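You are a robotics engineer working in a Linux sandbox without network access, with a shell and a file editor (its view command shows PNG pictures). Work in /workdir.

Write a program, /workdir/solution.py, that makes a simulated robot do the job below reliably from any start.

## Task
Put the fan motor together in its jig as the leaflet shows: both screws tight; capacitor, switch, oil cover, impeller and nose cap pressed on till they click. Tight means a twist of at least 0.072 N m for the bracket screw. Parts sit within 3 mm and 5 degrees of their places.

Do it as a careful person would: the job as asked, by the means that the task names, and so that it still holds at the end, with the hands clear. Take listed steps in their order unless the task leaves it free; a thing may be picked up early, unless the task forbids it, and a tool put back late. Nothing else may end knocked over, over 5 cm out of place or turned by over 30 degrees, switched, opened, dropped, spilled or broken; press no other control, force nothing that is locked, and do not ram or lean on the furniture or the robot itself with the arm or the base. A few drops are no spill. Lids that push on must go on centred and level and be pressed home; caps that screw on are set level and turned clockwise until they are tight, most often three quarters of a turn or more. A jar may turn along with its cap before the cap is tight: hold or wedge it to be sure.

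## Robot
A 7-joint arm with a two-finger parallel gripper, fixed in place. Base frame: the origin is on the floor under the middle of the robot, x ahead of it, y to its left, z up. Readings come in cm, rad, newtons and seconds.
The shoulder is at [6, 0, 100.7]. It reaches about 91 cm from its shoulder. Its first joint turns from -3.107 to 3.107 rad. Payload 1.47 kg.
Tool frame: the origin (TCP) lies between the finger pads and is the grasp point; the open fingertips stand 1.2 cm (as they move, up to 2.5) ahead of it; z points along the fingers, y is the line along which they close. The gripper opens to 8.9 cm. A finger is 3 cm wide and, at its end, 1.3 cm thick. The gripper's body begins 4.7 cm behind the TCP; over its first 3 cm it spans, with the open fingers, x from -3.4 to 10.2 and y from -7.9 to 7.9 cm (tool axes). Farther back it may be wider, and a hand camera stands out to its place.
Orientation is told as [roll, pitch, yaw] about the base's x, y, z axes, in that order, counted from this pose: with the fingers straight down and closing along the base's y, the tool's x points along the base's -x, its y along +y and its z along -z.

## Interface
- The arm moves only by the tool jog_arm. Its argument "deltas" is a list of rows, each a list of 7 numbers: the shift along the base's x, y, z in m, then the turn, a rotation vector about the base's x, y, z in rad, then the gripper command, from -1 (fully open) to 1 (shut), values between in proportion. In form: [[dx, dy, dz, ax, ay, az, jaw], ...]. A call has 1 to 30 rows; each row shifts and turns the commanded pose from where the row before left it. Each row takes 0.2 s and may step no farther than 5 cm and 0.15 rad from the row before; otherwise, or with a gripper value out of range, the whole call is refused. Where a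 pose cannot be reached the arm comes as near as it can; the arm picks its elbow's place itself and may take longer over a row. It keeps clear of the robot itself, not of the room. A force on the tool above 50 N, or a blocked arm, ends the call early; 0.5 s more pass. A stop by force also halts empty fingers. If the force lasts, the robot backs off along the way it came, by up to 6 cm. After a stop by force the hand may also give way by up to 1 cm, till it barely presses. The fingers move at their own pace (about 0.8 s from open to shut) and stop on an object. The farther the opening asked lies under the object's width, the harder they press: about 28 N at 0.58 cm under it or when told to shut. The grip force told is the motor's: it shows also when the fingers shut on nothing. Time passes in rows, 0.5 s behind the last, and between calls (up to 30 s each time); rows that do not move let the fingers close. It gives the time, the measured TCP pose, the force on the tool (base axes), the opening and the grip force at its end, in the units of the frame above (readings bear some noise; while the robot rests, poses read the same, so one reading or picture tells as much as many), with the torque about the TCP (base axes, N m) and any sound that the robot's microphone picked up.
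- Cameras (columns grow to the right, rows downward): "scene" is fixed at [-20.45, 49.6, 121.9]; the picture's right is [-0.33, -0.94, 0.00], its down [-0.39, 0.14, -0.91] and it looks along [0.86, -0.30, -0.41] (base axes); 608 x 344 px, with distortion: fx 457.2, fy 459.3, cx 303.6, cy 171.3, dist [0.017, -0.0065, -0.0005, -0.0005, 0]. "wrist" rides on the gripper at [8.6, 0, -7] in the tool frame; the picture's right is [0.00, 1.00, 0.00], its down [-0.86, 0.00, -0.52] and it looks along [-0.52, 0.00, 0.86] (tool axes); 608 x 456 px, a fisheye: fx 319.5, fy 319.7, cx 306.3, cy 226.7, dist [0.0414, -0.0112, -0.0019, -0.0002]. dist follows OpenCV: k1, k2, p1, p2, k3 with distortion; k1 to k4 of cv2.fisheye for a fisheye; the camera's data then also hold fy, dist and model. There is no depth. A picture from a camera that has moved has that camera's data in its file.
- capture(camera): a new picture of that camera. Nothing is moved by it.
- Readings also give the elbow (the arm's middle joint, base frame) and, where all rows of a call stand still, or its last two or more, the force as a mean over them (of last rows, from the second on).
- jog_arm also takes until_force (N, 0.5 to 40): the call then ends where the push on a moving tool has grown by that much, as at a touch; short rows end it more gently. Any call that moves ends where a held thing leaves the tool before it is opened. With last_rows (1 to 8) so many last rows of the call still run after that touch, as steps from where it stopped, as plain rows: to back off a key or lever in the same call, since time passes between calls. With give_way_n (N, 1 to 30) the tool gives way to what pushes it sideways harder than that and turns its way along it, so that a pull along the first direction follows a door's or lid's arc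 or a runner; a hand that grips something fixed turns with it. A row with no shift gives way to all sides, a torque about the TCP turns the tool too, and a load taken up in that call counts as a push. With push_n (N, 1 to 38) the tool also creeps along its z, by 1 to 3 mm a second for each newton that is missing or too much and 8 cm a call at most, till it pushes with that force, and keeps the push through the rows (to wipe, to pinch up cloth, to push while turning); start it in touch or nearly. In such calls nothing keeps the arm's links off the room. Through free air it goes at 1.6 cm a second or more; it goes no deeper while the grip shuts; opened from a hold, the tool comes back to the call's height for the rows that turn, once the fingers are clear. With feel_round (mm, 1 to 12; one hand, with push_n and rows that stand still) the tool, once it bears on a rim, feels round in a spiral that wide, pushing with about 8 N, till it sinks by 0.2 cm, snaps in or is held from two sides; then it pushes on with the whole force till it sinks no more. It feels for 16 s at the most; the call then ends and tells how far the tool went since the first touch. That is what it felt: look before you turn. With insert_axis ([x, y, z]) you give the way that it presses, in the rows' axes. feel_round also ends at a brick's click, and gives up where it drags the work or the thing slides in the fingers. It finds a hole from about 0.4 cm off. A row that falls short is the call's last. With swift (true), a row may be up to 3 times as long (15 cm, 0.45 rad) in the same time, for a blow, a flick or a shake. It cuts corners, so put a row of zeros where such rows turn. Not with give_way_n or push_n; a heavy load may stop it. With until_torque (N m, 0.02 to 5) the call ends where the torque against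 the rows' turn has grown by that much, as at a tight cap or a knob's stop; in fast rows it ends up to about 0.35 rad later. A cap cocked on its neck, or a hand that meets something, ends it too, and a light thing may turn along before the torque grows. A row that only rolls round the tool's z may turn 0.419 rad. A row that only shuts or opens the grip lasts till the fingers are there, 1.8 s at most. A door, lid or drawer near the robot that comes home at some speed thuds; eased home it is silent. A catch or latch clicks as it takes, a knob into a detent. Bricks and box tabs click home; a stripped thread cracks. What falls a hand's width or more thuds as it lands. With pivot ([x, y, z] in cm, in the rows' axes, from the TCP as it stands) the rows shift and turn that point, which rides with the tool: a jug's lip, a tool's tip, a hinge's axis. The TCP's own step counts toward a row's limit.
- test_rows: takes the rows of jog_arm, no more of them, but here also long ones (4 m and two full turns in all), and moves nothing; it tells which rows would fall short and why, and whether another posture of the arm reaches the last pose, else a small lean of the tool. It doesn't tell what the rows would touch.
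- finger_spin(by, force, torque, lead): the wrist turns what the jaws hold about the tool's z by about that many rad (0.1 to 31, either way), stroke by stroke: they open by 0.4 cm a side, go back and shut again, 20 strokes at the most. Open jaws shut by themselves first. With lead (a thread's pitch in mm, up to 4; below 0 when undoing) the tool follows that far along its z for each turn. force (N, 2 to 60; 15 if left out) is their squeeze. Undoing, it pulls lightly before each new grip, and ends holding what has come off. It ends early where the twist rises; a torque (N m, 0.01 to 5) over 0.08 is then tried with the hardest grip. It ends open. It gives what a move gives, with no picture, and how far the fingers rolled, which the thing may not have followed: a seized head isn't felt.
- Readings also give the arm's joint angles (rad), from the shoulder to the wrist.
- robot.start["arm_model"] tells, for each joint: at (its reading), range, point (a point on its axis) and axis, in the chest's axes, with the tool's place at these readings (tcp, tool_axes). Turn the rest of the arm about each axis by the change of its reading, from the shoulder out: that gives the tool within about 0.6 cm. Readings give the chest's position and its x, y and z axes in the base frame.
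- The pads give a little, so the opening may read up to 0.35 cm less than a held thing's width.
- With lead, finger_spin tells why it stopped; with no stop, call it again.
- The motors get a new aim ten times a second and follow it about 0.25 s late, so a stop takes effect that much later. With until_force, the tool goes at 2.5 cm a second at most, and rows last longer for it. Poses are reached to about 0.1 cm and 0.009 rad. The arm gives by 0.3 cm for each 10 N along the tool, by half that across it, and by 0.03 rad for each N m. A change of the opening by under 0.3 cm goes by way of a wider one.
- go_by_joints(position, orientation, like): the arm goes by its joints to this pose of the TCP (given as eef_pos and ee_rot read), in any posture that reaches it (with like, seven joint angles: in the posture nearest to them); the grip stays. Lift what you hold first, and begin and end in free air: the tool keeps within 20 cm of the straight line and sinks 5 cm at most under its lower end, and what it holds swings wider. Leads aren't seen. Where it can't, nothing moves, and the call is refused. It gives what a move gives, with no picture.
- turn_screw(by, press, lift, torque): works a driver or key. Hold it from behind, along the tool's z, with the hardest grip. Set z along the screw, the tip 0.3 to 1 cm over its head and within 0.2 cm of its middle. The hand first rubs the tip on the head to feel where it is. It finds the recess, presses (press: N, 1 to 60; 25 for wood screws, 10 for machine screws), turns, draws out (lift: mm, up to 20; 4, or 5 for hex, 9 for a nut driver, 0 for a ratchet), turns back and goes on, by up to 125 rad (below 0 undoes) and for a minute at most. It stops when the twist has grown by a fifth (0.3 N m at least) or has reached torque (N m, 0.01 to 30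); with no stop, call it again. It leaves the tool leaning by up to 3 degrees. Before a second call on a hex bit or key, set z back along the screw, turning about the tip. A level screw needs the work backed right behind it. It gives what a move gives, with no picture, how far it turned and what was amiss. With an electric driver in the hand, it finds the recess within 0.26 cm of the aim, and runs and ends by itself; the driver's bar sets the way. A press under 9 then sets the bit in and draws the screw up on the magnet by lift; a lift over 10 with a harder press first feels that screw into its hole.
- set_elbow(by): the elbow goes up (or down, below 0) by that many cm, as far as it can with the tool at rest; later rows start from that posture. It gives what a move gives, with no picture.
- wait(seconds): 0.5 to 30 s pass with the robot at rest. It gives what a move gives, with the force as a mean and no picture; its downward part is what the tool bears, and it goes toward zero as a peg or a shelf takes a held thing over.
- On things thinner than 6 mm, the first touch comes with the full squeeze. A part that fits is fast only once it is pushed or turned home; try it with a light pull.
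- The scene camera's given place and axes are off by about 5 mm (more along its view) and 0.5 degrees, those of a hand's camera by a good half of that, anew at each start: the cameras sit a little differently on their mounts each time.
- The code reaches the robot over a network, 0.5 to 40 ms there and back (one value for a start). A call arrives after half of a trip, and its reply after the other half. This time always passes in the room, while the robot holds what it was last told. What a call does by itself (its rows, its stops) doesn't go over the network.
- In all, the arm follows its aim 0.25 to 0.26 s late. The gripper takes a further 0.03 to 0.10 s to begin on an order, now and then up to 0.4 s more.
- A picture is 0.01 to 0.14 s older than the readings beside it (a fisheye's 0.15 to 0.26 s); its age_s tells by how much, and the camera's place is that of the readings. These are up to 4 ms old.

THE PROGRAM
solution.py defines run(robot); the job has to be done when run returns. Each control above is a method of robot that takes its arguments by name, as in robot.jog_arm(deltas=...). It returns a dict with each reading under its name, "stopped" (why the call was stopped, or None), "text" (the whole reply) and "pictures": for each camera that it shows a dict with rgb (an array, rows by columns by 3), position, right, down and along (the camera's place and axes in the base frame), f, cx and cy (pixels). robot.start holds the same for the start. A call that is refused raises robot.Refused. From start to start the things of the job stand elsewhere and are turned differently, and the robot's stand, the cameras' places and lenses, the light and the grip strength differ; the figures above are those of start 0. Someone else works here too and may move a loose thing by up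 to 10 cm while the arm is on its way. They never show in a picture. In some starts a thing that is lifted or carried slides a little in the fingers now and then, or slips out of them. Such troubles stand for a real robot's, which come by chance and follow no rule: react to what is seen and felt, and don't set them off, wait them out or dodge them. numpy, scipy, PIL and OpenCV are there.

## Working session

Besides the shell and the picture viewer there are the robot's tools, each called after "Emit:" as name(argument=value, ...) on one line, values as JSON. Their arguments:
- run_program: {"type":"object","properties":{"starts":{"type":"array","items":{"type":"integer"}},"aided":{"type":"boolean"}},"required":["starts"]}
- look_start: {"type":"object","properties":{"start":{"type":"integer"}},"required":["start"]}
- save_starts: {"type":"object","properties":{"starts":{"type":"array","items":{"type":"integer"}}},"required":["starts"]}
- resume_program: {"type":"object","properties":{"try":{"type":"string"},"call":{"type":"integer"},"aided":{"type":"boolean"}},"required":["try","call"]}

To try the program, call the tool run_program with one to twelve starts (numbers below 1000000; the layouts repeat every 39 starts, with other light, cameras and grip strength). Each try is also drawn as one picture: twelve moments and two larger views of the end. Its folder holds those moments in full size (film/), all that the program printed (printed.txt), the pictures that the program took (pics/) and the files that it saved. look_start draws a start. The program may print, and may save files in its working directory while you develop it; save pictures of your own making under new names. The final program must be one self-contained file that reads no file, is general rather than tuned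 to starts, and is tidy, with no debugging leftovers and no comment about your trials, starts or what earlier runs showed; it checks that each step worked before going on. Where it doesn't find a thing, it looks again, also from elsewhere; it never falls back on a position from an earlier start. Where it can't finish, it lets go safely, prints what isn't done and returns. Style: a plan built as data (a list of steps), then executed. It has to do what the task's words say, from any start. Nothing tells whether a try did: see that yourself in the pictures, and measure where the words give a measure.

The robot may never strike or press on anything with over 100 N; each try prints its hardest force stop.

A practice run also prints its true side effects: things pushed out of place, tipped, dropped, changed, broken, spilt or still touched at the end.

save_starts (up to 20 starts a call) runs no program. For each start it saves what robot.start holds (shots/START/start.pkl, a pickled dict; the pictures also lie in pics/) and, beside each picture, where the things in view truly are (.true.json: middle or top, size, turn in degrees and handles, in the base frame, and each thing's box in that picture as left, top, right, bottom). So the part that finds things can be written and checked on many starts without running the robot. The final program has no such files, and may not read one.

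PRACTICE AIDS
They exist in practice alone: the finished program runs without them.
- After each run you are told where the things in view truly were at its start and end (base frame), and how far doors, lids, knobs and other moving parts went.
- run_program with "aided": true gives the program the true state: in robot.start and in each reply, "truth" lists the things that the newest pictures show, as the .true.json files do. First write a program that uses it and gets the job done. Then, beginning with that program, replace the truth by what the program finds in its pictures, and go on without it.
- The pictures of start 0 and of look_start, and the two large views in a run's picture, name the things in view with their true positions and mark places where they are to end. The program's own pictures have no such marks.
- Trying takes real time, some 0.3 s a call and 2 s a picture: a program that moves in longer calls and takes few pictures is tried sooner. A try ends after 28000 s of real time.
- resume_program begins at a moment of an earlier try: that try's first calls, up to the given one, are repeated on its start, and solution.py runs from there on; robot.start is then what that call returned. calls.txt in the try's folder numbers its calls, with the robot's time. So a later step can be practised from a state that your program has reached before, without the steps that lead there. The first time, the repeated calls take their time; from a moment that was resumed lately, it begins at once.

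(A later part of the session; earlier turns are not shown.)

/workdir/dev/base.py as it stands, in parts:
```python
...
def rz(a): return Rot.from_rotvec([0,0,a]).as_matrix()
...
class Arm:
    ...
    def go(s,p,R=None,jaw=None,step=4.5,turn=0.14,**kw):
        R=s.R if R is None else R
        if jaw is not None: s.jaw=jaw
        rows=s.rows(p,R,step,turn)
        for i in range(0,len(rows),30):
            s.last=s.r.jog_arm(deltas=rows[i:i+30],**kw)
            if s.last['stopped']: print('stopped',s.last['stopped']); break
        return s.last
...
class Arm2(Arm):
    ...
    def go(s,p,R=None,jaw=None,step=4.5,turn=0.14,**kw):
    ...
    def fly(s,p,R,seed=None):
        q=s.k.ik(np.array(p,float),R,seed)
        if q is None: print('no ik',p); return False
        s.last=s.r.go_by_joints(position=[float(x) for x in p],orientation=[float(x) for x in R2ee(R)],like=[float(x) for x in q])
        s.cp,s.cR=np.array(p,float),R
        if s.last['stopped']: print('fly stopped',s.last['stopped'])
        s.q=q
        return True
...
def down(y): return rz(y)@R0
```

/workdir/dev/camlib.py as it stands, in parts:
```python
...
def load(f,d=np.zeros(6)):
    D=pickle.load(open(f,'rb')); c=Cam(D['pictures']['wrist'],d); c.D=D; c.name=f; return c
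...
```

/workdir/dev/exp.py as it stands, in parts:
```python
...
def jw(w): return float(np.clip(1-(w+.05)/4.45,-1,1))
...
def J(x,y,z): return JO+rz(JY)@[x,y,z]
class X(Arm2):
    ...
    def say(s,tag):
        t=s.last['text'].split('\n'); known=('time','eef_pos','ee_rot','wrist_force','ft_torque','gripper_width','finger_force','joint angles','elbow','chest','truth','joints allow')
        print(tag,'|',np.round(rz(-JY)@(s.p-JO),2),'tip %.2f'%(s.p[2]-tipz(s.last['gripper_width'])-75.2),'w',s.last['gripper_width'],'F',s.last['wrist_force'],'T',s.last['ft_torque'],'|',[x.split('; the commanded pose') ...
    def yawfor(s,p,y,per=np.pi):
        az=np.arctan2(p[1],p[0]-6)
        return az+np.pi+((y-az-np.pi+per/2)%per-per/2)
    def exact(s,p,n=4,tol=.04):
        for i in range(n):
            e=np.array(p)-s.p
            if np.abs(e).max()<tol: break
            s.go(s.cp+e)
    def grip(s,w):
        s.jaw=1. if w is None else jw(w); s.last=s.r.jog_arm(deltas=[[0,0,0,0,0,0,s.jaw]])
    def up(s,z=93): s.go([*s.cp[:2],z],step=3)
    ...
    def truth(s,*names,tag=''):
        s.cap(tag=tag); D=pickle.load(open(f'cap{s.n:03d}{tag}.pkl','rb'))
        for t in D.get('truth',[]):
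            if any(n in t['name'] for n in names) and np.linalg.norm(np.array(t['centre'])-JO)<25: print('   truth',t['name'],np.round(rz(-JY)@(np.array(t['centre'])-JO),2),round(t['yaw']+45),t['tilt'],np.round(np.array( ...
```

Emit:
run_program(starts=[3], aided=true)

```text
start 3: the program ran to its end; ended at 270 s after 165 calls; force stops 0; side effects: fan bridge is still touched; fan screw0 is still touched; picture: runs/017_start3/film.png
truly, at the start (base frame, cm): motor foot bracket middle [17.2, 47.7, 76.8], turned 44.0 degrees; plain bush middle [29.6, 41.0, 74.8], turned -93.0 degrees; wound stator middle [32.5, 52.1, 75.8], turned -18.0 degrees; rotor middle [47.1, 28.0, 79.3], turned 175.0 degrees; shaft spacer middle [46.1, 13.2, 74.5], turned 61.0 degrees; motor top bracket middle [38.8, 58.9, 74.6], turned 121.0 degrees; flanged bush middle [55.9, 13.9, 74.8], turned 103.0 degrees; run capacitor middle [51.7, 33.0, 74.7], turned 50.0 degrees; bracket screw middle [45.1, 51.7, 75.0], turned 1.0 degrees; speed switch middle [48.4, 18.5, 74.7], turned 45.0 degrees; oil cover middle [66.8, 21.5, 74.6], turned -51.0 degrees; fan impeller middle [48.7, 44.0, 75.1], turned -45.0 degrees; nose cap middle [41.8, 15.9, 75.0], turned 18.0 degrees; green cross screwdriver middle [64.5, 31.6, 75.5], turned -45.0 degrees; leaflet middle [63.8, 53.8, 87.3], turned -46.0 degrees
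truly, at the end (base frame, cm): motor foot bracket middle [38.3, 31.1, 78.0], turned -45.0 degrees; wound stator middle [38.2, 31.0, 78.3], turned -45.0 degrees; rotor middle [38.2, 31.0, 81.0], turned 173.0 degrees; shaft spacer middle [38.2, 31.0, 80.1], turned 70.0 degrees; motor top bracket middle [38.2, 31.0, 80.9], turned -45.0 degrees; flanged bush middle [55.9, 13.9, 74.8], turned 103.0 degrees; run capacitor middle [51.7, 33.0, 74.7], turned 50.0 degrees; bracket screw middle [35.4, 33.9, 81.4], turned -114.0 degrees; speed switch middle [48.4, 18.5, 74.7], turned 45.0 degrees; fan impeller middle [48.7, 44.0, 75.1], turned -45.0 degrees; nose cap middle [41.8, 15.9, 75.0], turned 18.0 degrees; green cross screwdriver middle [64.5, 31.6, 75.5], turned -45.0 degrees; protection card middle [22.2, 62.7, 76.3], turned -45.0 degrees; leaflet middle [63.8, 53.8, 87.3], turned -46.0 degrees; blade fuse middle [26.0, 66.6, 76.1], turned -45.0 degrees; yellow link bar middle [11.7, 59.0, 74.8], turned -45.0 degrees
01, 0.01] | ['mean force: [0.05, 0.15, -0.04]']
lifted | [18.3  -7.24 17.71] tip 15.22 w 1.55 F [0.0, 0.1, 0.5] T [-0.01, -0.02, -0.01] | []
over | [ 0.11  0.02 14.35] tip 11.86 w 1.55 F [-0.2, -0.2, -0.5] T [0.0, -0.01, 0.02] | []
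sunk [ 0.03 -0.02 -0.08] | [0.09 0.03 7.75] tip 5.26 w 1.55 F [-1.4, -0.2, -0.2] T [0.01, -0.02, 0.02] | []
   truth rotor [-0.   -0.05  5.8 ] 217 0 [ 0.5 11.1]
   truth shaft spacer [-0.   -0.05  4.9 ] 115 0 [4.4 5.4]
gripped | [-19.14  20.1    1.82] tip -0.64 w 3.02 F [-0.1, -0.1, 0.6] T [0.01, 0.02, 0.0] | ['mean force: [-0.02, -0.05, 0.2]']
lifted | [-19.07  20.21  17.71] tip 15.25 w 3.02 F [-0.7, -0.8, 0.0] T [-0.02, 0.01, 0.04] | []
over | [-0.11 -0.02 14.6 ] tip 12.14 w 3.02 F [-0.6, -0.5, -0.8] T [0.0, -0.01, -0.03] | []
sunk [0.04 0.01 0.07] | [-0.02  0.05  8.14] tip 5.68 w 3.02 F [0.6, 1.0, 0.4] T [0.03, 0.03, 0.03] | ['stopped in row 4: TOUCH']
felt [0.18 0.05 0.04] | [0.05 0.17 8.11] tip 5.65 w 3.02 F [-4.3, -2.0, 4.9] T [0.0, 0.2, 0.08] | ['mean force: [-1.5, -1.02, 7.09]', 'the tool went since the first touch: [0.14, 0.02, -0.02]']
   truth motor foot bracket [0.07 0.16 2.8 ] -1 0 [0.  5.6]
   truth rotor [0.07 0.02 5.8 ] 217 0 [ 0.5 11.1]
   truth shaft spacer [0.07 0.02 4.9 ] 114 0 [4.4 5.4]
   truth motor top bracket [0.07 0.16 5.7 ] -1 0 [5.1 6.4]
gripped | [-9.69 19.43  2.61] tip 0.13 w 0.88 F [0.1, -0.7, 0.7] T [0.02, 0.0, -0.04] | ['mean force: [-0.13, -0.08, 0.02]']
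lifted | [-9.64 19.53 17.95] tip 15.47 w 0.88 F [-0.6, -0.6, 0.7] T [0.0, -0.02, 0.01] | []
over | [-3.95  0.01 10.75] tip 8.27 w 0.88 F [0.3, 0.4, 0.3] T [0.04, 0.04, -0.02] | []
sunk [ 0.   -0.   -0.03] | [-3.97  0.    9.08] tip 6.60 w 0.88 F [0.0, -0.5, 0.6] T [-0.04, 0.03, -0.01] | ['stopped in row 10: TOUCH']
felt [ 0.09 -0.17 -0.09] | [-3.79 -0.06  9.02] tip 6.54 w 0.88 F [-0.7, 0.2, 0.5] T [0.0, 0.03, 0.0] | ['mean force: [-1.39, -2.0, 7.77]', 'the tool went since the first touch: [0.03, -0.23, -0.05]', 'stopped in row 3: it sank and bears again, or is held from two sides']
   truth bracket screw [-3.82 -0.05  6.3 ] -134 0 [5.3 7.3]
turn 0 q7 2.436 | [-3.85 -0.03  9.01] tip 6.53 w 0.86 F [-1.4, 2.5, 1.3] T [0.03, 0.01, -0.02] | []
turn 1 q7 2.442 | [-3.84 -0.04  8.9 ] tip 6.42 w 0.89 F [0.4, 3.4, 2.0] T [0.01, 0.04, 0.05] | []
turn 2 q7 1.981 | [-3.78 -0.02  8.89] tip 6.41 w 0.88 F [0.3, -0.2, 0.6] T [0.04, -0.06, -0.08] | ['stopped in row 8: the torque grew by the amount asked']
   truth bracket screw [-3.89  0.02  6.2 ] -69 0 [5.2 7.2]
```

```bash
cd /workdir; cut -c1-230 runs/017_start3/printed.txt | grep -v "^lifted\|^gripped\|^over" | head -30
```

```text
sunk [ 0.04 -0.04  0.55] | [-3.9   0.    5.67] tip 3.18 w 1.18 F [0.2, 0.8, -2.4] T [0.03, 0.04, 0.04] | ['stopped in row 5: TOUCH']
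   truth motor foot bracket [-0.    0.09  2.8 ] 0 0 [0.  5.6]
[29.6, 41.0, 74.8]
sunk [-0.04 -0.    0.63] | [ 0.04 -0.15  4.45] tip 1.95 w 1.78 F [0.8, 0.3, -0.4] T [0.02, 0.0, 0.02] | ['stopped in row 5: TOUCH']
felt [ 0.29  0.06 -0.04] | [0.23 0.12 3.78] tip 1.28 w 1.78 F [-0.3, 0.3, 2.2] T [-0.02, 0.0, 0.0] | ['mean force: [-0.23, 0.63, 7.74]', 'the tool went since the first touch: [0.32, 0.06, -0.03]', 'stopped in row 3: it sank and be
   truth motor foot bracket [0.14 0.23 2.8 ] 0 0 [0.  5.6]
   truth plain bush [0.21 0.16 1.2 ] -46 0 [0.4 2. ]
sunk [-0.01 -0.04  0.  ] | [ 0.03 -0.03  5.79] tip 3.63 w 5.61 F [-0.3, -0.7, -3.1] T [0.0, 0.0, -0.03] | ['stopped in row 25: TOUCH']
   truth wound stator [0.07 0.02 3.1 ] 0 0 [1.3 4.9]
sunk [-0.05  0.05  0.08] | [ 0.   -0.03  8.21] tip 5.73 w 1.01 F [-0.2, -0.4, 0.9] T [-0.01, -0.06, -0.02] | ['stopped in row 27: TOUCH']
felt [-0.13 -0.21  0.  ] | [ 0.13 -0.27  8.13] tip 5.65 w 1.01 F [2.8, 2.3, 4.9] T [0.01, -0.15, -0.01] | ['mean force: [-0.15, -0.57, 6.51]', 'the tool went since the first touch: [-0.07, -0.27, -0.08]']
   truth rotor [-0.   -0.05  5.8 ] 217 0 [ 0.5 11.1]
sunk [ 0.03 -0.02 -0.08] | [0.09 0.03 7.75] tip 5.26 w 1.55 F [-1.4, -0.2, -0.2] T [0.01, -0.02, 0.02] | []
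   truth rotor [-0.   -0.05  5.8 ] 217 0 [ 0.5 11.1]
   truth shaft spacer [-0.   -0.05  4.9 ] 115 0 [4.4 5.4]
sunk [0.04 0.01 0.07] | [-0.02  0.05  8.14] tip 5.68 w 3.02 F [0.6, 1.0, 0.4] T [0.03, 0.03, 0.03] | ['stopped in row 4: TOUCH']
felt [0.18 0.05 0.04] | [0.05 0.17 8.11] tip 5.65 w 3.02 F [-4.3, -2.0, 4.9] T [0.0, 0.2, 0.08] | ['mean force: [-1.5, -1.02, 7.09]', 'the tool went since the first touch: [0.14, 0.02, -0.02]']
   truth motor foot bracket [0.07 0.16 2.8 ] -1 0 [0.  5.6]
   truth rotor [0.07 0.02 5.8 ] 217 0 [ 0.5 11.1]
   truth shaft spacer [0.07 0.02 4.9 ] 114 0 [4.4 5.4]
   truth motor top bracket [0.07 0.16 5.7 ] -1 0 [5.1 6.4]
sunk [ 0.   -0.   -0.03] | [-3.97  0.    9.08] tip 6.60 w 0.88 F [0.0, -0.5, 0.6] T [-0.04, 0.03, -0.01] | ['stopped in row 10: TOUCH']
felt [ 0.09 -0.17 -0.09] | [-3.79 -0.06  9.02] tip 6.54 w 0.88 F [-0.7, 0.2, 0.5] T [0.0, 0.03, 0.0] | ['mean force: [-1.39, -2.0, 7.77]', 'the tool went since the first touch: [0.03, -0.23, -0.05]', 'stopped in row 3: it sank and
   truth bracket screw [-3.82 -0.05  6.3 ] -134 0 [5.3 7.3]
turn 0 q7 2.436 | [-3.85 -0.03  9.01] tip 6.53 w 0.86 F [-1.4, 2.5, 1.3] T [0.03, 0.01, -0.02] | []
turn 1 q7 2.442 | [-3.84 -0.04  8.9 ] tip 6.42 w 0.89 F [0.4, 3.4, 2.0] T [0.01, 0.04, 0.05] | []
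turn 2 q7 1.981 | [-3.78 -0.02  8.89] tip 6.41 w 0.88 F [0.3, -0.2, 0.6] T [0.04, -0.06, -0.08] | ['stopped in row 8: the torque grew by the amount asked']
   truth bracket screw [-3.89  0.02  6.2 ] -69 0 [5.2 7.2]
```

```bash
cd /workdir; cat > tmp/run.py <<'E'
def run(robot):
    A=X(robot); A.grip(1.7); A.cp,A.cR=A.p,A.R; A.say('0'); A.truth('bracket screw'); y=A.yawfor(JO,JY)
    D=pickle.load(open(f'cap{A.n:03d}.pkl','rb')); c=[t['centre'] for t in D['truth'] if 'bracket screw' in t['name'] and t['centre'][2]>80][0]
    p=np.array([c[0],c[1],75.2+6.6+2.48]); stops=0
    for k in range(30):
        A.grip(1.7); A.go(p,down(y+.8)); A.grip(None)
        A.last=robot.jog_arm(deltas=[[0,0,0,0,0,-.16,1]]*10,until_torque=.12); A.say(f'turn {k} q7 {A.last["joint angles"][6]}'); A.cp,A.cR=A.p,A.R
        st=A.last['stopped']
        if k%3==2 or st: A.truth('bracket screw')
        if st: stops+=1
        if stops>3: break
E
cat dev/base.py dev/exp.py tmp/run.py > solution.py
```

```text
(no output)
```

Emit:
resume_program(try="017_start3", call=164, aided=true)

```text
start 3: the program ran to its end; ended at 448 s after 111 calls; force stops 0; side effects: none; picture: runs/018_start3/film.png
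truly, at the start (base frame, cm): motor foot bracket middle [17.2, 47.7, 76.8], turned 44.0 degrees; plain bush middle [29.6, 41.0, 74.8], turned -93.0 degrees; wound stator middle [32.5, 52.1, 75.8], turned -18.0 degrees; rotor middle [47.1, 28.0, 79.3], turned 175.0 degrees; shaft spacer middle [46.1, 13.2, 74.5], turned 61.0 degrees; motor top bracket middle [38.8, 58.9, 74.6], turned 121.0 degrees; flanged bush middle [55.9, 13.9, 74.8], turned 103.0 degrees; run capacitor middle [51.7, 33.0, 74.7], turned 50.0 degrees; bracket screw middle [45.1, 51.7, 75.0], turned 1.0 degrees; speed switch middle [48.4, 18.5, 74.7], turned 45.0 degrees; oil cover middle [66.8, 21.5, 74.6], turned -51.0 degrees; fan impeller middle [48.7, 44.0, 75.1], turned -45.0 degrees; nose cap middle [41.8, 15.9, 75.0], turned 18.0 degrees; green cross screwdriver middle [64.5, 31.6, 75.5], turned -45.0 degrees; leaflet middle [63.8, 53.8, 87.3], turned -46.0 degrees
truly, at the end (base frame, cm): motor foot bracket middle [38.3, 31.1, 78.0], turned -45.0 degrees; wound stator middle [38.2, 31.0, 78.3], turned -45.0 degrees; rotor middle [38.2, 30.9, 81.0], turned 172.0 degrees; shaft spacer middle [38.2, 30.9, 80.1], turned 64.0 degrees; motor top bracket middle [38.3, 31.1, 80.9], turned -45.0 degrees; flanged bush middle [55.9, 13.9, 74.8], turned 103.0 degrees; run capacitor middle [51.7, 33.0, 74.7], turned 50.0 degrees; speed switch middle [48.4, 18.5, 74.7], turned 45.0 degrees; fan impeller middle [48.7, 44.0, 75.1], turned -45.0 degrees; nose cap middle [41.8, 15.9, 75.0], turned 18.0 degrees; green cross screwdriver middle [64.5, 31.6, 75.5], turned -45.0 degrees; protection card middle [22.2, 62.7, 76.3], turned -45.0 degrees; leaflet middle [63.8, 53.8, 87.3], turned -46.0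 degrees; blade fuse middle [26.0, 66.6, 76.1], turned -45.0 degrees; yellow link bar middle [11.7, 59.0, 74.8], turned -45.0 degrees; blue link bar middle [5.3, 55.5, 74.8], turned -45.0 degrees
3.87 -0.04  9.18] tip 6.70 w 0.87 F [-0.1, -0.5, 0.5] T [0.02, 0.0, 0.02] | []
turn 5 q7 2.457 | [-3.86 -0.06  9.11] tip 6.63 w 0.89 F [-0.1, -1.6, 2.2] T [-0.05, 0.0, 0.04] | []
   truth bracket screw [-3.82 -0.05  6.1 ] 118 0 [5.1 7.1]
turn 6 q7 2.431 | [-3.83 -0.08  9.  ] tip 6.52 w 0.88 F [0.9, -0.3, -2.4] T [0.05, 0.0, -0.05] | []
turn 7 q7 2.457 | [-3.86 -0.07  9.1 ] tip 6.62 w 0.85 F [1.1, 1.0, -2.1] T [0.05, -0.01, -0.04] | []
turn 8 q7 2.456 | [-3.87 -0.04  9.1 ] tip 6.62 w 0.91 F [-1.2, 1.9, 0.5] T [-0.01, -0.02, 0.01] | []
   truth bracket screw [-3.82 -0.05  6.  ] 202 0 [5. 7.]
turn 9 q7 2.459 | [-3.85 -0.08  9.21] tip 6.73 w 0.88 F [-0.1, -0.3, 0.2] T [-0.01, -0.01, -0.02] | []
turn 10 q7 2.449 | [-3.83 -0.1   9.02] tip 6.54 w 0.86 F [1.2, 0.4, -2.1] T [0.03, -0.01, 0.01] | []
turn 11 q7 2.454 | [-3.87 -0.08  9.17] tip 6.69 w 0.88 F [0.5, 0.5, 0.5] T [0.01, 0.0, 0.03] | []
   truth bracket screw [-3.82 -0.05  6.  ] -74 0 [5. 7.]
turn 12 q7 2.449 | [-3.83 -0.1   9.01] tip 6.53 w 0.86 F [1.5, 0.6, -1.5] T [0.02, -0.02, 0.01] | []
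turn 13 q7 2.473 | [-3.84 -0.11  9.09] tip 6.61 w 0.88 F [-0.2, -0.3, 0.6] T [0.02, -0.01, -0.04] | []
turn 14 q7 2.457 | [-3.85 -0.08  9.09] tip 6.61 w 0.86 F [3.2, 0.3, 1.2] T [0.06, -0.06, -0.03] | []
   truth bracket screw [-3.82 -0.05  5.9 ] 10 0 [4.9 6.9]
turn 15 q7 2.442 | [-3.85 -0.08  9.31] tip 6.89 w 0.01 F [0.0, 0.8, 3.9] T [0.02, 0.0, -0.03] | []
turn 16 q7 2.45 | [-3.87 -0.06  8.93] tip 6.45 w 0.86 F [0.5, 1.5, 1.1] T [0.0, -0.03, 0.03] | []
turn 17 q7 2.452 | [-3.88 -0.05  9.02] tip 6.54 w 0.89 F [-3.6, 0.8, 1.4] T [-0.01, 0.04, -0.02] | []
   truth bracket screw [-3.82 -0.05  5.8 ] 104 0 [4.8 6.8]
turn 18 q7 1.463 | [-3.77 -0.13  9.25] tip 6.83 w 0.02 F [0.4, 0.2, 1.0] T [0.03, 0.0, 0.02] | ['stopped in row 6: the held thing left the tool']
   truth bracket screw [-3.82 -0.05  5.8 ] 97 0 [4.8 6.8]
turn 19 q7 1.944 | [-3.84 -0.03  9.27] tip 6.85 w 0.02 F [0.1, 0.7, 1.1] T [-0.01, 0.0, -0.03] | ['stopped in row 9: the held thing left the tool']
   truth bracket screw [-3.82 -0.05  5.8 ] 80 0 [4.8 6.8]
turn 20 q7 1.578 | [-3.83 -0.04  9.26] tip 6.84 w 0.04 F [0.2, -0.5, 1.6] T [0.02, 0.01, 0.02] | ['stopped in row 6: the held thing left the tool']
   truth bracket screw [-3.89  0.02  5.8 ] 67 0 [4.8 6.8]
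turn 21 q7 2.234 | [-3.63 -0.03  9.25] tip 6.83 w 0.01 F [0.8, -0.3, 0.6] T [0.01, 0.0, -0.04] | ['stopped in row 10: the held thing left the tool']
   truth bracket screw [-3.82 -0.05  5.8 ] 11 0 [4.8 6.8]
```

```bash
cd /workdir; cat > tmp/run.py <<'E'
def run(robot):
    A=X(robot); A.grip(1.7); A.cp,A.cR=A.p,A.R; A.say('0'); A.truth('bracket screw'); y=A.yawfor(JO,JY)
    D=pickle.load(open(f'cap{A.n:03d}.pkl','rb')); c=[t['centre'] for t in D['truth'] if 'bracket screw' in t['name'] and t['centre'][2]>80][0]
    p=np.array([c[0],c[1],75.2+6.47+2.48]); stops=0
    for k in range(22):
        A.grip(1.7); A.go(p,down(y+.8)); A.exact(p,6,.045); A.grip(None); T=[]
        if stops:
            for i in range(16):
                A.last=robot.jog_arm(deltas=[[0,0,0,0,0,-.1,1]]); T.append(A.last['ft_torque'][2])
                if 'sound' in A.last['text'] or A.last['stopped']: A.say('!')
            A.cR=down(y-.8); print(T)
        else:
            A.last=robot.jog_arm(deltas=[[0,0,0,0,0,-.16,1]]*10,until_torque=.12); A.cR=down(y-.8)
        A.say(f'turn {k} q7 {A.last["joint angles"][6]}')
        if A.last['stopped']: A.cp,A.cR=A.p,A.R
        if A.last['stopped'] or stops: stops+=1; A.truth('bracket screw')
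        if stops>3: break
E
cat dev/base.py dev/exp.py tmp/run.py > solution.py
```

```text
(no output)
```

Emit:
resume_program(try="017_start3", call=164, aided=true)

```text
start 3: the program ran to its end; ended at 398 s after 112 calls; force stops 0; side effects: fan bridge is still touched; fan screw0 is still touched; picture: runs/019_start3/film.png
truly, at the start (base frame, cm): motor foot bracket middle [17.2, 47.7, 76.8], turned 44.0 degrees; plain bush middle [29.6, 41.0, 74.8], turned -93.0 degrees; wound stator middle [32.5, 52.1, 75.8], turned -18.0 degrees; rotor middle [47.1, 28.0, 79.3], turned 175.0 degrees; shaft spacer middle [46.1, 13.2, 74.5], turned 61.0 degrees; motor top bracket middle [38.8, 58.9, 74.6], turned 121.0 degrees; flanged bush middle [55.9, 13.9, 74.8], turned 103.0 degrees; run capacitor middle [51.7, 33.0, 74.7], turned 50.0 degrees; bracket screw middle [45.1, 51.7, 75.0], turned 1.0 degrees; speed switch middle [48.4, 18.5, 74.7], turned 45.0 degrees; oil cover middle [66.8, 21.5, 74.6], turned -51.0 degrees; fan impeller middle [48.7, 44.0, 75.1], turned -45.0 degrees; nose cap middle [41.8, 15.9, 75.0], turned 18.0 degrees; green cross screwdriver middle [64.5, 31.6, 75.5], turned -45.0 degrees; leaflet middle [63.8, 53.8, 87.3], turned -46.0 degrees
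truly, at the end (base frame, cm): motor foot bracket middle [38.2, 31.1, 78.0], turned -45.0 degrees; wound stator middle [38.2, 31.0, 78.3], turned -45.0 degrees; rotor middle [38.2, 30.9, 81.0], turned 173.0 degrees; shaft spacer middle [38.2, 30.9, 80.1], turned 64.0 degrees; motor top bracket middle [38.2, 31.0, 81.0], turned -45.0 degrees; flanged bush middle [55.9, 13.9, 74.8], turned 103.0 degrees; run capacitor middle [51.7, 33.0, 74.7], turned 50.0 degrees; bracket screw middle [35.3, 33.8, 81.2], turned 14.0 degrees; speed switch middle [48.4, 18.5, 74.7], turned 45.0 degrees; fan impeller middle [48.7, 44.0, 75.1], turned -45.0 degrees; nose cap middle [41.8, 15.9, 75.0], turned 18.0 degrees; green cross screwdriver middle [64.5, 31.6, 75.5], turned -45.0 degrees; protection card middle [22.2, 62.7, 76.3], turned -45.0 degrees; leaflet middle [63.8, 53.8, 87.3], turned -46.0 degrees; blade fuse middle [26.0, 66.6, 76.1], turned -45.0 degrees; yellow link bar middle [11.7, 59.0, 74.8], turned -45.0 degrees
0 | [-3.74 -0.06  8.93] tip 6.43 w 1.8 F [0.1, -0.3, -0.2] T [0.02, 0.01, 0.0] | ['mean force: [-0.11, -0.15, 0.71]']
   truth bracket screw [-3.82 -0.05  6.2 ] -50 0 [5.2 7.2]
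turn 0 q7 2.45 | [-3.84 -0.1   8.91] tip 6.43 w 0.9 F [0.5, -0.6, 0.5] T [-0.03, -0.04, 0.03] | []
turn 1 q7 2.457 | [-3.89 -0.07  8.92] tip 6.44 w 0.86 F [0.2, -2.2, 0.3] T [0.01, -0.02, -0.01] | []
turn 2 q7 2.452 | [-3.82 -0.05  8.9 ] tip 6.42 w 0.88 F [-2.3, 1.7, -0.1] T [-0.01, 0.02, 0.02] | []
turn 3 q7 2.459 | [-3.82 -0.08  8.92] tip 6.44 w 0.89 F [-0.1, 0.8, -0.3] T [-0.01, -0.01, -0.05] | []
turn 4 q7 2.464 | [-3.82 -0.08  8.92] tip 6.44 w 0.85 F [-0.9, -0.1, 2.3] T [-0.04, 0.04, -0.01] | []
turn 5 q7 2.442 | [-3.79 -0.09  8.92] tip 6.44 w 0.87 F [-3.1, -0.1, 2.0] T [-0.04, 0.03, 0.04] | []
turn 6 q7 2.457 | [-3.83  0.02  8.9 ] tip 6.42 w 0.86 F [-0.4, 0.5, -0.3] T [-0.02, -0.04, 0.01] | []
turn 7 q7 1.838 | [-3.79 -0.05  8.9 ] tip 6.42 w 0.88 F [-0.5, 0.4, 0.1] T [0.04, 0.01, -0.1] | ['stopped in row 7: the torque grew by the amount asked']
   truth bracket screw [-3.82 -0.05  6.1 ] -26 0 [5.1 7.1]
[-0.04, 0.0, -0.02, -0.05, -0.06, 0.02, -0.03, -0.02, 0.0, 0.01, 0.02, 0.02, -0.01, -0.02, -0.03, -0.03]
turn 8 q7 2.447 | [-3.84 -0.05  8.91] tip 6.43 w 0.88 F [-1.2, 0.8, 0.5] T [0.01, 0.0, -0.03] | []
   truth bracket screw [-3.82 -0.05  6.  ] -118 0 [5. 7.]
[0.04, -0.03, 0.05, -0.01, -0.02, 0.05, 0.02, 0.01, -0.03, 0.01, 0.01, 0.04, 0.0, -0.01, 0.03, -0.03]
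turn 9 q7 2.45 | [-3.84 -0.05  8.91] tip 6.43 w 0.87 F [-1.1, 0.8, -0.8] T [-0.01, -0.03, -0.03] | []
   truth bracket screw [-3.82 -0.05  6.  ] 151 0 [5. 7.]
[-0.05, -0.01, 0.0, -0.02, 0.0, 0.03, 0.03, 0.02, 0.01, -0.04, -0.01, 0.0, 0.0, 0.02, -0.05, 0.04]
turn 10 q7 2.454 | [-3.91 -0.04  8.9 ] tip 6.42 w 0.87 F [0.1, -1.1, 0.3] T [-0.02, -0.02, 0.04] | []
   truth bracket screw [-3.89 -0.12  6.  ] 59 0 [5. 7.]
```

```bash
cd /workdir; cat > tmp/run.py <<'E'
def run(robot):
    A=X(robot); A.grip(1.7); A.cp,A.cR=A.p,A.R; A.say('0'); A.truth('bracket screw'); y=A.yawfor(JO,JY)
    D=pickle.load(open(f'cap{A.n:03d}.pkl','rb')); c=[t['centre'] for t in D['truth'] if 'bracket screw' in t['name'] and t['centre'][2]>80][0]
    p=np.array([c[0],c[1],75.2+6.5+2.48]); stops=0
    for k in range(28):
        A.grip(1.7); A.go(p,down(y+.8)); A.exact(p,6,.045); A.grip(None); T=[]
        if k>15:
            for i in range(16):
                A.last=robot.jog_arm(deltas=[[0,0,0,0,0,-.1,1]]); T.append(int(round(100*A.last['ft_torque'][2])))
                if 'sound' in A.last['text'] or A.last['stopped']: A.say('!')
            A.cR=down(y-.8); print(T,A.last['finger_force'])
            A.say(f'turn {k}'); A.truth('bracket screw')
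            if np.mean(T[-4:])>6: stops+=1
        else:
            A.last=robot.jog_arm(deltas=[[0,0,0,0,0,-.4,1]]*4); A.cR=down(y-.8)
        if A.last['stopped']: A.cp,A.cR=A.p,A.R
        if stops>2: break
    A.grip(1.7); A.up()
E
cat dev/base.py dev/exp.py tmp/run.py > solution.py
```

```text
(no output)
```

Emit:
resume_program(try="017_start3", call=164, aided=true)

```text
start 3: the program ran to its end; ended at 681 s after 425 calls; force stops 0; side effects: none; picture: runs/020_start3/film.png
truly, at the start (base frame, cm): motor foot bracket middle [17.2, 47.7, 76.8], turned 44.0 degrees; plain bush middle [29.6, 41.0, 74.8], turned -93.0 degrees; wound stator middle [32.5, 52.1, 75.8], turned -18.0 degrees; rotor middle [47.1, 28.0, 79.3], turned 175.0 degrees; shaft spacer middle [46.1, 13.2, 74.5], turned 61.0 degrees; motor top bracket middle [38.8, 58.9, 74.6], turned 121.0 degrees; flanged bush middle [55.9, 13.9, 74.8], turned 103.0 degrees; run capacitor middle [51.7, 33.0, 74.7], turned 50.0 degrees; bracket screw middle [45.1, 51.7, 75.0], turned 1.0 degrees; speed switch middle [48.4, 18.5, 74.7], turned 45.0 degrees; oil cover middle [66.8, 21.5, 74.6], turned -51.0 degrees; fan impeller middle [48.7, 44.0, 75.1], turned -45.0 degrees; nose cap middle [41.8, 15.9, 75.0], turned 18.0 degrees; green cross screwdriver middle [64.5, 31.6, 75.5], turned -45.0 degrees; leaflet middle [63.8, 53.8, 87.3], turned -46.0 degrees
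truly, at the end (base frame, cm): motor foot bracket middle [38.3, 31.1, 78.0], turned -45.0 degrees; wound stator middle [38.2, 31.0, 78.3], turned -45.0 degrees; rotor middle [38.2, 30.9, 81.0], turned 173.0 degrees; shaft spacer middle [38.2, 30.9, 80.1], turned 64.0 degrees; motor top bracket middle [38.1, 31.0, 80.9], turned -45.0 degrees; flanged bush middle [55.9, 13.9, 74.8], turned 103.0 degrees; run capacitor middle [51.7, 33.0, 74.7], turned 50.0 degrees; bracket screw middle [35.4, 33.9, 81.0], turned 148.0 degrees; bracket screw middle [62.1, 14.0, 75.0], turned 152.0 degrees; speed switch middle [48.4, 18.5, 74.7], turned 45.0 degrees; oil cover middle [66.8, 21.5, 74.6], turned -51.0 degrees; fan impeller middle [48.7, 44.0, 75.1], turned -45.0 degrees; nose cap middle [41.8, 15.9, 75.0], turned 18.0 degrees; green cross screwdriver middle [64.5, 31.6, 75.5], turned -45.0 degrees; leaflet middle [63.8, 53.8, 87.3], turned -46.0 degrees; protection card middle [22.2, 62.7, 76.3], turned -45.0 degrees
0, -3, -2, -1, 4, 1, -4, -3] 27.5
turn 16 | [-3.86 -0.03  9.05] tip 6.57 w 0.89 F [-0.1, -0.1, -0.4] T [-0.02, 0.0, -0.03] | []
   truth bracket screw [-3.82 -0.05  5.9 ] 194 0 [4.9 6.9]
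[-2, 0, -1, -3, -1, 1, 0, -2, 3, 2, 2, 0, -4, 1, -4, -3] 28.0
turn 17 | [-3.79 -0.12  9.02] tip 6.54 w 0.86 F [-1.2, 0.8, -0.4] T [0.02, 0.01, -0.03] | []
   truth bracket screw [-3.82 -0.05  5.8 ] 103 0 [4.8 6.8]
[1, 1, 1, -2, 1, -1, -1, 0, 2, 1, -1, -3, -2, -3, -3, 0] 27.6
turn 18 | [-3.86  0.    8.93] tip 6.45 w 0.88 F [0.6, -1.9, 0.1] T [0.01, -0.01, 0.0] | []
   truth bracket screw [-3.89  0.02  5.8 ] 12 0 [4.8 6.8]
[2, 0, -3, 2, -3, -2, -2, -2, -3, -2, -1, 1, 2, 1, 4, 0] 28.1
turn 19 | [-3.86 -0.03  8.92] tip 6.44 w 0.87 F [-2.4, -0.4, 1.9] T [-0.04, 0.01, 0.0] | []
   truth bracket screw [-3.89  0.02  5.8 ] -79 0 [4.8 6.8]
[-2, 4, -2, -3, 1, 1, -1, -2, 2, 2, 1, -3, 2, 8, 8, 6] 27.9
turn 20 | [-3.84 -0.08  8.94] tip 6.46 w 0.89 F [0.1, -0.2, -1.3] T [0.0, -0.02, 0.06] | []
   truth bracket screw [-3.82 -0.05  5.8 ] 207 0 [4.8 6.8]
[1, 8, 7, 3, 3, 4, 2, 1, 3, 4, 2, 3, 1, 1, 2, 6] 26.9
turn 21 | [-3.91  0.14  8.96] tip 6.48 w 0.88 F [0.4, 0.1, -0.8] T [0.0, -0.01, 0.06] | []
   truth bracket screw [-3.89  0.16  5.8 ] 202 0 [4.8 6.8]
[6, 0, 0, 0, 1, -1, -3, 0, -1, 0, 1, -2, -1, 1, -1, -2] 21.7
turn 22 | [-3.74  0.01  9.22] tip 6.80 w 0.01 F [0.8, -0.6, 3.8] T [-0.02, 0.03, -0.02] | []
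[5, 7, 4, 4, 5, 1, 5, 6, 3, 4, 4, 12, 3, 4, 0, 6] 27.7
turn 23 | [-3.82  0.04  8.99] tip 6.51 w 0.87 F [0.2, 0.4, -1.5] T [0.07, 0.01, 0.06] | []
   truth bracket screw [-3.82  0.09  5.8 ] 198 0 [4.8 6.8]
! | [-3.79 -0.03  9.23] tip 6.81 w 0.0 F [0.4, -0.3, 1.0] T [0.02, 0.02, -0.01] | ['stopped in row 1: the held thing left the tool']
[2, 2, 1, 1, -1, -2, -3, 1, 1, 0, 2, 1, 3, 0, -2, -1] 22.9
turn 24 | [-3.78 -0.03  9.24] tip 6.82 w 0.0 F [-0.2, -0.1, 0.7] T [0.01, -0.01, -0.01] | []
[1, 6, 9, 1, 8, 4, 3, 3, 10, 9, 6, 9, 6, 5, -2, 4] 27.8
turn 25 | [-3.81 -0.1   8.92] tip 6.44 w 0.9 F [-0.9, -0.9, -0.5] T [0.02, -0.01, 0.04] | []
   truth bracket screw [-3.89  0.02  5.8 ] 196 0 [4.8 6.8]
[4, 7, 0, 7, 8, 3, 3, 5, 0, 3, 8, 6, 8, 2, 3, 0] 28.0
turn 26 | [-3.82 -0.03  9.  ] tip 6.52 w 0.9 F [-0.1, -0.1, 0.3] T [0.01, 0.0, 0.0] | []
   truth bracket screw [-3.89  0.02  5.8 ] 194 0 [4.8 6.8]
[5, 8, 6, 4, -4, 7, 4, 8, 5, 1, 3, 6, 5, 7, 3, 2] 28.1
turn 27 | [-3.77 -0.1   8.94] tip 6.46 w 0.86 F [-0.7, 0.9, -0.2] T [0.03, 0.04, 0.02] | []
   truth bracket screw [-3.89  0.02  5.8 ] 193 0 [4.8 6.8]
```

```bash
cd /workdir; grep -n "" runs/020_start3/calls.txt | tail -2; cat > tmp/run.py <<'E'
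def run(robot):
    A=X(robot); A.grip(1.7); A.cp,A.cR=A.p,A.R; A.say('0'); A.truth('bracket screw'); y=A.yawfor(JO,JY)
    D=pickle.load(open(f'cap{A.n:03d}.pkl','rb')); c=[t['centre'] for t in D['truth'] if 'bracket screw' in t['name'] and t['centre'][2]>80][0]
    p=np.array([c[0],c[1],75.2+6.45+2.48])
    for by,f,tq in ((.5,15,.07),(.5,28,.1),(.5,60,.1),(1.,60,.12),(1.,60,.2)):
        A.go(p+Z*.5,down(y)); A.grip(1.7); A.exact(p+Z*.5); A.go(A.cp-Z*.5); A.exact(p,6,.04); A.say(f'ready q7 {A.last["joint angles"][6]}'); t=A.last['time']
        A.last=robot.finger_spin(by=by,force=f,torque=tq,lead=.8); A.cp,A.cR=A.p,A.R
        A.say(f'spin {by} {f} {tq} q7 {A.last["joint angles"][6]} t {A.last["time"]-t:.1f}'); A.truth('bracket screw'); A.jaw=jw(1.7)
    A.up()
E
cat dev/base.py dev/exp.py tmp/run.py > solution.py
```

```text
588:588 680.1 s jog_arm
589:589 681.3 s jog_arm
```

Emit:
resume_program(try="020_start3", call=589, aided=true)

```text
start 3: the program ran to its end; ended at 772 s after 62 calls; force stops 0; side effects: none; picture: runs/021_start3/film.png
truly, at the start (base frame, cm): motor foot bracket middle [17.2, 47.7, 76.8], turned 44.0 degrees; plain bush middle [29.6, 41.0, 74.8], turned -93.0 degrees; wound stator middle [32.5, 52.1, 75.8], turned -18.0 degrees; rotor middle [47.1, 28.0, 79.3], turned 175.0 degrees; shaft spacer middle [46.1, 13.2, 74.5], turned 61.0 degrees; motor top bracket middle [38.8, 58.9, 74.6], turned 121.0 degrees; flanged bush middle [55.9, 13.9, 74.8], turned 103.0 degrees; run capacitor middle [51.7, 33.0, 74.7], turned 50.0 degrees; bracket screw middle [45.1, 51.7, 75.0], turned 1.0 degrees; speed switch middle [48.4, 18.5, 74.7], turned 45.0 degrees; oil cover middle [66.8, 21.5, 74.6], turned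 -51.0 degrees; fan impeller middle [48.7, 44.0, 75.1], turned -45.0 degrees; nose cap middle [41.8, 15.9, 75.0], turned 18.0 degrees; green cross screwdriver middle [64.5, 31.6, 75.5], turned -45.0 degrees; leaflet middle [63.8, 53.8, 87.3], turned -46.0 degrees
truly, at the end (base frame, cm): motor foot bracket middle [38.3, 31.1, 78.0], turned -46.0 degrees; wound stator middle [38.2, 31.0, 78.3], turned -46.0 degrees; rotor middle [38.2, 31.0, 81.0], turned 172.0 degrees; shaft spacer middle [38.2, 31.0, 80.1], turned 63.0 degrees; motor top bracket middle [38.1, 31.0, 80.9], turned -46.0 degrees; flanged bush middle [55.9, 13.9, 74.8], turned 103.0 degrees; run capacitor middle [51.7, 33.0, 74.7], turned 50.0 degrees; bracket screw middle [35.4, 33.9, 81.0], turned 145.0 degrees; bracket screw middle [62.1, 14.0, 75.0], turned 152.0 degrees; speed switch middle [48.4, 18.5, 74.7], turned 45.0 degrees; oil cover middle [66.8, 21.5, 74.6], turned -51.0 degrees; fan impeller middle [48.7, 44.0, 75.1], turned -45.0 degrees; nose cap middle [41.8, 15.9, 75.0], turned 18.0 degrees; green cross screwdriver middle [64.5, 31.6, 75.5], turned -45.0 degrees; leaflet middle [63.8, 53.8, 87.3], turned -46.0 degrees; protection card middle [22.2, 62.7, 76.3], turned -45.0 degrees
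0 | [-3.77  0.07 17.87] tip 15.37 w 1.77 F [0.1, -0.6, -0.1] T [-0.01, -0.02, 0.03] | ['mean force: [-0.03, -0.14, -0.28]']
   truth bracket screw [-3.89  0.02  5.8 ] 192 0 [4.8 6.8]
ready q7 1.679 | [-3.89  0.04  8.97] tip 6.47 w 1.77 F [-0.7, 0.9, 0.6] T [-0.01, -0.01, 0.02] | []
spin 0.5 15 0.07 q7 2.019 t 12.0 | [-3.89  0.05  8.94] tip 6.45 w 1.49 F [0.4, 0.4, 0.0] T [0.0, -0.02, -0.02] | ['mean force: [0.07, -0.26, 0.25]', 'fingers rolled: 0.297', 'strokes: 2', 'stopped: the twist at the wrist rose to the torque asked for']
   truth bracket screw [-3.89  0.02  5.8 ] 192 0 [4.8 6.8]
ready q7 1.682 | [-3.97  0.04  9.04] tip 6.54 w 1.76 F [0.2, 0.4, -0.5] T [-0.02, 0.02, -0.01] | []
spin 0.5 28 0.1 q7 2.093 t 17.2 | [-3.93  0.03  8.99] tip 6.50 w 1.36 F [0.9, 0.0, 0.5] T [-0.01, 0.0, 0.0] | ['mean force: [0.03, -0.06, -0.12]', 'fingers rolled: 0.279', 'strokes: 2', 'stopped: the twist at the wrist rose to the torque asked for']
   truth bracket screw [-3.89  0.02  5.8 ] 192 0 [4.8 6.8]
ready q7 1.677 | [-3.9   0.03  8.92] tip 6.42 w 1.76 F [0.1, -0.3, 0.7] T [-0.02, -0.01, 0.0] | []
spin 0.5 60 0.1 q7 2.169 t 6.4 | [-3.87  0.03  8.91] tip 6.42 w 1.4 F [-0.1, -0.7, -0.3] T [0.02, 0.0, -0.01] | ['mean force: [0.06, 0.06, 0.12]', 'fingers rolled: 0.506', 'strokes: 1']
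   truth bracket screw [-3.89  0.02  5.8 ] 191 0 [4.8 6.8]
ready q7 1.672 | [-3.94  0.02  8.93] tip 6.43 w 1.73 F [-2.0, -0.7, 2.0] T [-0.09, 0.02, -0.01] | []
spin 1.0 60 0.12 q7 2.665 t 8.1 | [-3.91  0.06  8.94] tip 6.45 w 1.48 F [-1.0, 0.1, 0.1] T [0.01, -0.02, 0.0] | ['mean force: [0.0, 0.04, 0.19]', 'fingers rolled: 0.995', 'strokes: 1']
   truth bracket screw [-3.89  0.02  5.8 ] 190 0 [4.8 6.8]
ready q7 1.679 | [-3.9   0.03  8.94] tip 6.44 w 1.75 F [0.8, 0.1, -0.6] T [0.07, 0.0, 0.01] | []
spin 1.0 60 0.2 q7 2.665 t 6.9 | [-3.87  0.01  8.93] tip 6.44 w 1.48 F [-0.1, -0.4, 0.1] T [-0.01, 0.0, -0.01] | ['mean force: [0.01, 0.02, 0.08]', 'fingers rolled: 0.995', 'strokes: 1']
   truth bracket screw [-3.89  0.02  5.8 ] 190 0 [4.8 6.8]
```

```bash
cd /workdir; cat > tmp/run.py <<'E'
import re
def run(robot):
    A=X(robot); A.grip(1.7); A.cp,A.cR=A.p,A.R; A.truth('bracket screw'); y=A.yawfor(JO,JY)
    D=pickle.load(open(f'cap{A.n:03d}.pkl','rb')); c=[t['centre'] for t in D['truth'] if 'bracket screw' in t['name'] and t['centre'][2]>80][0]
    def trial(tag,p,ths):
        out=[]; st=[]
        A.go(p+Z*.6,down(y+.4))
        for th in ths:
            A.grip(1.7); A.go(p+Z*.3,down(y+.4)); A.exact(p+Z*.3,3); A.go(A.cp-Z*.3); A.exact(p,5,.045); A.grip(None)
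            A.last=robot.jog_arm(deltas=[[0,0,0,0,0,-.08,1]]*10,until_torque=th); A.cR=down(y-.4)
            m=re.search(r'row (\d+): the torque',A.last['text']); out.append((th,int(m[1]) if m else 'slip' if A.last['stopped'] else '-'))
            if A.last['stopped']: A.cp,A.cR=A.p,A.R
            else: st.append(A.last['ft_torque'][2])
        print(tag,out,st); A.grip(1.7); A.up()
    ths=(.05,.05,.07,.07,.09,.09,.11,.11,.13,.13,.15,.18,.22,.27)
    trial('air',J(-4,0,14),ths[:10])
    trial('screw',np.array([c[0],c[1],75.2+6.45+2.48]),ths); A.truth('bracket screw')
    t=np.array([57.597,25.822,0])+rz(JY)@[.49,0,77.04]; A.fly([t[0],t[1],93],down(y+.4))
    trial('tube deep',t+Z*(2.48-.85),ths[4:])
    trial('tube shallow',t+Z*(2.48-.32),ths[4:])
E
cat dev/base.py dev/exp.py tmp/run.py > solution.py
```

```text
(no output)
```

Emit:
resume_program(try="020_start3", call=589, aided=true)

```text
start 3: the program ran to its end; ended at 1083 s after 408 calls; force stops 0; side effects: none; picture: runs/022_start3/film.png
truly, at the start (base frame, cm): motor foot bracket middle [17.2, 47.7, 76.8], turned 44.0 degrees; plain bush middle [29.6, 41.0, 74.8], turned -93.0 degrees; wound stator middle [32.5, 52.1, 75.8], turned -18.0 degrees; rotor middle [47.1, 28.0, 79.3], turned 175.0 degrees; shaft spacer middle [46.1, 13.2, 74.5], turned 61.0 degrees; motor top bracket middle [38.8, 58.9, 74.6], turned 121.0 degrees; flanged bush middle [55.9, 13.9, 74.8], turned 103.0 degrees; run capacitor middle [51.7, 33.0, 74.7], turned 50.0 degrees; bracket screw middle [45.1, 51.7, 75.0], turned 1.0 degrees; speed switch middle [48.4, 18.5, 74.7], turned 45.0 degrees; oil cover middle [66.8, 21.5, 74.6], turned -51.0 degrees; fan impeller middle [48.7, 44.0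, 75.1], turned -45.0 degrees; nose cap middle [41.8, 15.9, 75.0], turned 18.0 degrees; green cross screwdriver middle [64.5, 31.6, 75.5], turned -45.0 degrees; leaflet middle [63.8, 53.8, 87.3], turned -46.0 degrees
truly, at the end (base frame, cm): motor foot bracket middle [38.3, 31.2, 78.0], turned -46.0 degrees; wound stator middle [38.2, 31.0, 78.3], turned -46.0 degrees; rotor middle [38.2, 31.0, 81.0], turned 172.0 degrees; motor top bracket middle [38.1, 31.0, 80.9], turned -46.0 degrees; flanged bush middle [55.9, 13.9, 74.8], turned 103.0 degrees; run capacitor middle [51.7, 33.0, 74.7], turned 50.0 degrees; bracket screw middle [35.4, 34.0, 81.0], turned 143.0 degrees; bracket screw middle [62.1, 14.0, 75.0], turned 152.0 degrees; speed switch middle [48.4, 18.5, 74.7], turned 45.0 degrees; oil cover middle [66.8, 21.5, 74.6], turned -51.0 degrees; fan impeller middle [48.7, 44.0, 75.1], turned -45.0 degrees; nose cap middle [41.8, 15.9, 75.0], turned 18.0 degrees; green cross screwdriver middle [64.5, 31.6, 75.5], turned -45.0 degrees; leaflet middle [63.8, 53.8, 87.3], turned -46.0 degrees
   truth bracket screw [-3.89  0.02  5.8 ] 192 0 [4.8 6.8]
air [(0.05, '-'), (0.05, '-'), (0.07, '-'), (0.07, '-'), (0.09, '-'), (0.09, '-'), (0.11, '-'), (0.11, '-'), (0.13, '-'), (0.13, '-')] [0.01, -0.02, 0.0, -0.01, -0.02, 0.01, -0.04, -0.01, 0.0, 0.01]
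screw [(0.05, 2), (0.05, 2), (0.07, 4), (0.07, 4), (0.09, 5), (0.09, 10), (0.11, '-'), (0.11, '-'), (0.13, '-'), (0.13, '-'), (0.15, '-'), (0.18, '-'), (0.22, '-'), (0.27, '-')] [0.03, 0.07, 0.07, 0.08, 0.09, 0.08, 0.07, 0.08]
   truth bracket screw [-3.96  0.09  5.8 ] 188 0 [4.8 6.8]
tube deep [(0.09, 2), (0.09, 2), (0.11, 2), (0.11, 2), (0.13, 2), (0.13, 2), (0.15, 2), (0.18, 2), (0.22, 2), (0.27, '-')] [0.16]
tube shallow [(0.09, 2), (0.09, 2), (0.11, 2), (0.11, 2), (0.13, 2), (0.13, 2), (0.15, 2), (0.18, 2), (0.22, '-'), (0.27, '-')] [0.09, 0.13]
```

```bash
cd /workdir; cat > tmp/run.py <<'E'
import re
def run(robot):
    A=X(robot); A.grip(1.7); A.cp,A.cR=A.p,A.R; A.truth('bracket screw'); y=A.yawfor(JO,JY)
    D=pickle.load(open(f'cap{A.n:03d}.pkl','rb')); c=[t['centre'] for t in D['truth'] if 'bracket screw' in t['name'] and t['centre'][2]>80][0]
    def trial(tag,R,corner,h,ths=(.08,.1,.12,.15)):
        out=[]; Ra=rz(.25)@R; S=np.array([c[0],c[1],75.2+6.40+h]); p=S-Ra@corner
        if not A.fly([p[0],p[1],93],Ra): return
        for th in ths:
            A.grip(1.7); A.go(p+Z*.3,Ra,step=2); A.exact(p+Z*.3,3); A.go(A.cp-Z*.3); A.exact(p,6,.035); A.grip(None); e=np.round(A.p-p,2); F=A.last['mean force'][2]
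            A.last=robot.jog_arm(deltas=[[0,0,0,0,0,-.05,1]]*10,until_torque=th,pivot=[float(x) for x in Ra@corner]); A.cR=rz(-.25)@R; A.cp=A.cp+Ra@corner-A.cR@corner
            m=re.search(r'row (\d+): the torque',A.last['text']); out.append((th,int(m[1]) if m else 'slip' if A.last['stopped'] else '-',float(e[2]),F))
            if A.last['stopped']: A.cp,A.cR=A.p,A.R
            if 'sound' in A.last['text']: A.say('!')
            if not m: break
        print(tag,out); A.grip(1.7); A.up(); A.truth('bracket screw')
    for h in (.12,.06,0): trial(f'vertical {h}',down(y),np.array([0,0,2.48]),h)
    trial(f'vertical edge',down(y),np.array([1.2,0,2.48]),.03)
    for t in (30,50,70):
        R=down(JY+np.pi/2+np.pi)@Rot.from_rotvec([0,np.radians(t),0]).as_matrix(); print(np.round(rz(-JY)@R[:,2],2),np.round(R[:,0],2))
        trial(f'tilt {t}',R,np.array([-1.5*np.sign(R[2,0]),0,2.48]),.04)
E
cat dev/base.py dev/exp.py tmp/run.py > solution.py
```

```text
(no output)
```

Emit:
resume_program(try="020_start3", call=589, aided=true)

```text
start 3: the program ran to its end; ended at 834 s after 152 calls; force stops 0; side effects: none; picture: runs/023_start3/film.png
truly, at the start (base frame, cm): motor foot bracket middle [17.2, 47.7, 76.8], turned 44.0 degrees; plain bush middle [29.6, 41.0, 74.8], turned -93.0 degrees; wound stator middle [32.5, 52.1, 75.8], turned -18.0 degrees; rotor middle [47.1, 28.0, 79.3], turned 175.0 degrees; shaft spacer middle [46.1, 13.2, 74.5], turned 61.0 degrees; motor top bracket middle [38.8, 58.9, 74.6], turned 121.0 degrees; flanged bush middle [55.9, 13.9, 74.8], turned 103.0 degrees; run capacitor middle [51.7, 33.0, 74.7], turned 50.0 degrees; bracket screw middle [45.1, 51.7, 75.0], turned 1.0 degrees; speed switch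 middle [48.4, 18.5, 74.7], turned 45.0 degrees; oil cover middle [66.8, 21.5, 74.6], turned -51.0 degrees; fan impeller middle [48.7, 44.0, 75.1], turned -45.0 degrees; nose cap middle [41.8, 15.9, 75.0], turned 18.0 degrees; green cross screwdriver middle [64.5, 31.6, 75.5], turned -45.0 degrees; leaflet middle [63.8, 53.8, 87.3], turned -46.0 degrees
truly, at the end (base frame, cm): motor foot bracket middle [38.3, 31.2, 78.0], turned -45.0 degrees; wound stator middle [38.2, 31.2, 78.3], turned -45.0 degrees; rotor middle [38.3, 31.2, 81.0], turned 174.0 degrees; motor top bracket middle [38.2, 31.1, 80.9], turned -45.0 degrees; flanged bush middle [55.9, 13.9, 74.8], turned 103.0 degrees; run capacitor middle [51.7, 33.0, 74.7], turned 50.0 degrees; bracket screw middle [35.4, 34.0, 81.0], turned 147.0 degrees; bracket screw middle [62.1, 14.0, 75.0], turned 152.0 degrees; speed switch middle [48.4, 18.5, 74.7], turned 45.0 degrees; oil cover middle [66.8, 21.5, 74.6], turned -51.0 degrees; fan impeller middle [48.7, 44.0, 75.1], turned -45.0 degrees; nose cap middle [41.8, 15.9, 75.0], turned 18.0 degrees; green cross screwdriver middle [64.5, 31.6, 75.5], turned -45.0 degrees; protection card middle [22.2, 62.7, 76.3], turned -45.0 degrees; leaflet middle [63.8, 53.8, 87.3], turned -46.0 degrees; blade fuse middle [26.0, 66.6, 76.1], turned -45.0 degrees
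   truth bracket screw [-3.89  0.02  5.8 ] 192 0 [4.8 6.8]
vertical 0.12 [(0.08, '-', 0.04, -0.02)]
   truth bracket screw [-3.96  0.09  5.8 ] 191 0 [4.8 6.8]
vertical 0.06 [(0.08, '-', 0.02, 0.53)]
   truth bracket screw [-3.96 -0.05  5.8 ] 192 0 [4.8 6.8]
vertical 0 [(0.08, 2, 0.02, 7.08), (0.1, '-', 0.02, 7.36)]
   truth bracket screw [-4.03  0.02  5.8 ] 192 0 [4.8 6.8]
vertical edge [(0.08, '-', 0.01, 0.35)]
   truth bracket screw [-4.03  0.02  5.8 ] 192 0 [4.8 6.8]
[ 0.    0.5  -0.87] [0.61 0.61 0.5 ]
tilt 30 [(0.08, 3, 0.04, 0.65), (0.1, 3, 0.0, 0.29), (0.12, 3, 0.03, 1.11), (0.15, 3, -0.01, 3.17)]
   truth bracket screw [-3.96  0.09  5.8 ] 191 0 [4.8 6.8]
[ 0.    0.77 -0.64] [0.45 0.45 0.77]
tilt 50 [(0.08, '-', -0.0, 0.19)]
   truth bracket screw [-3.82  0.09  5.8 ] 192 0 [4.8 6.8]
[ 0.    0.94 -0.34] [0.24 0.24 0.94]
tilt 70 [(0.08, '-', 0.02, 3.03)]
   truth bracket screw [-3.96  0.09  5.8 ] 192 0 [4.8 6.8]
```

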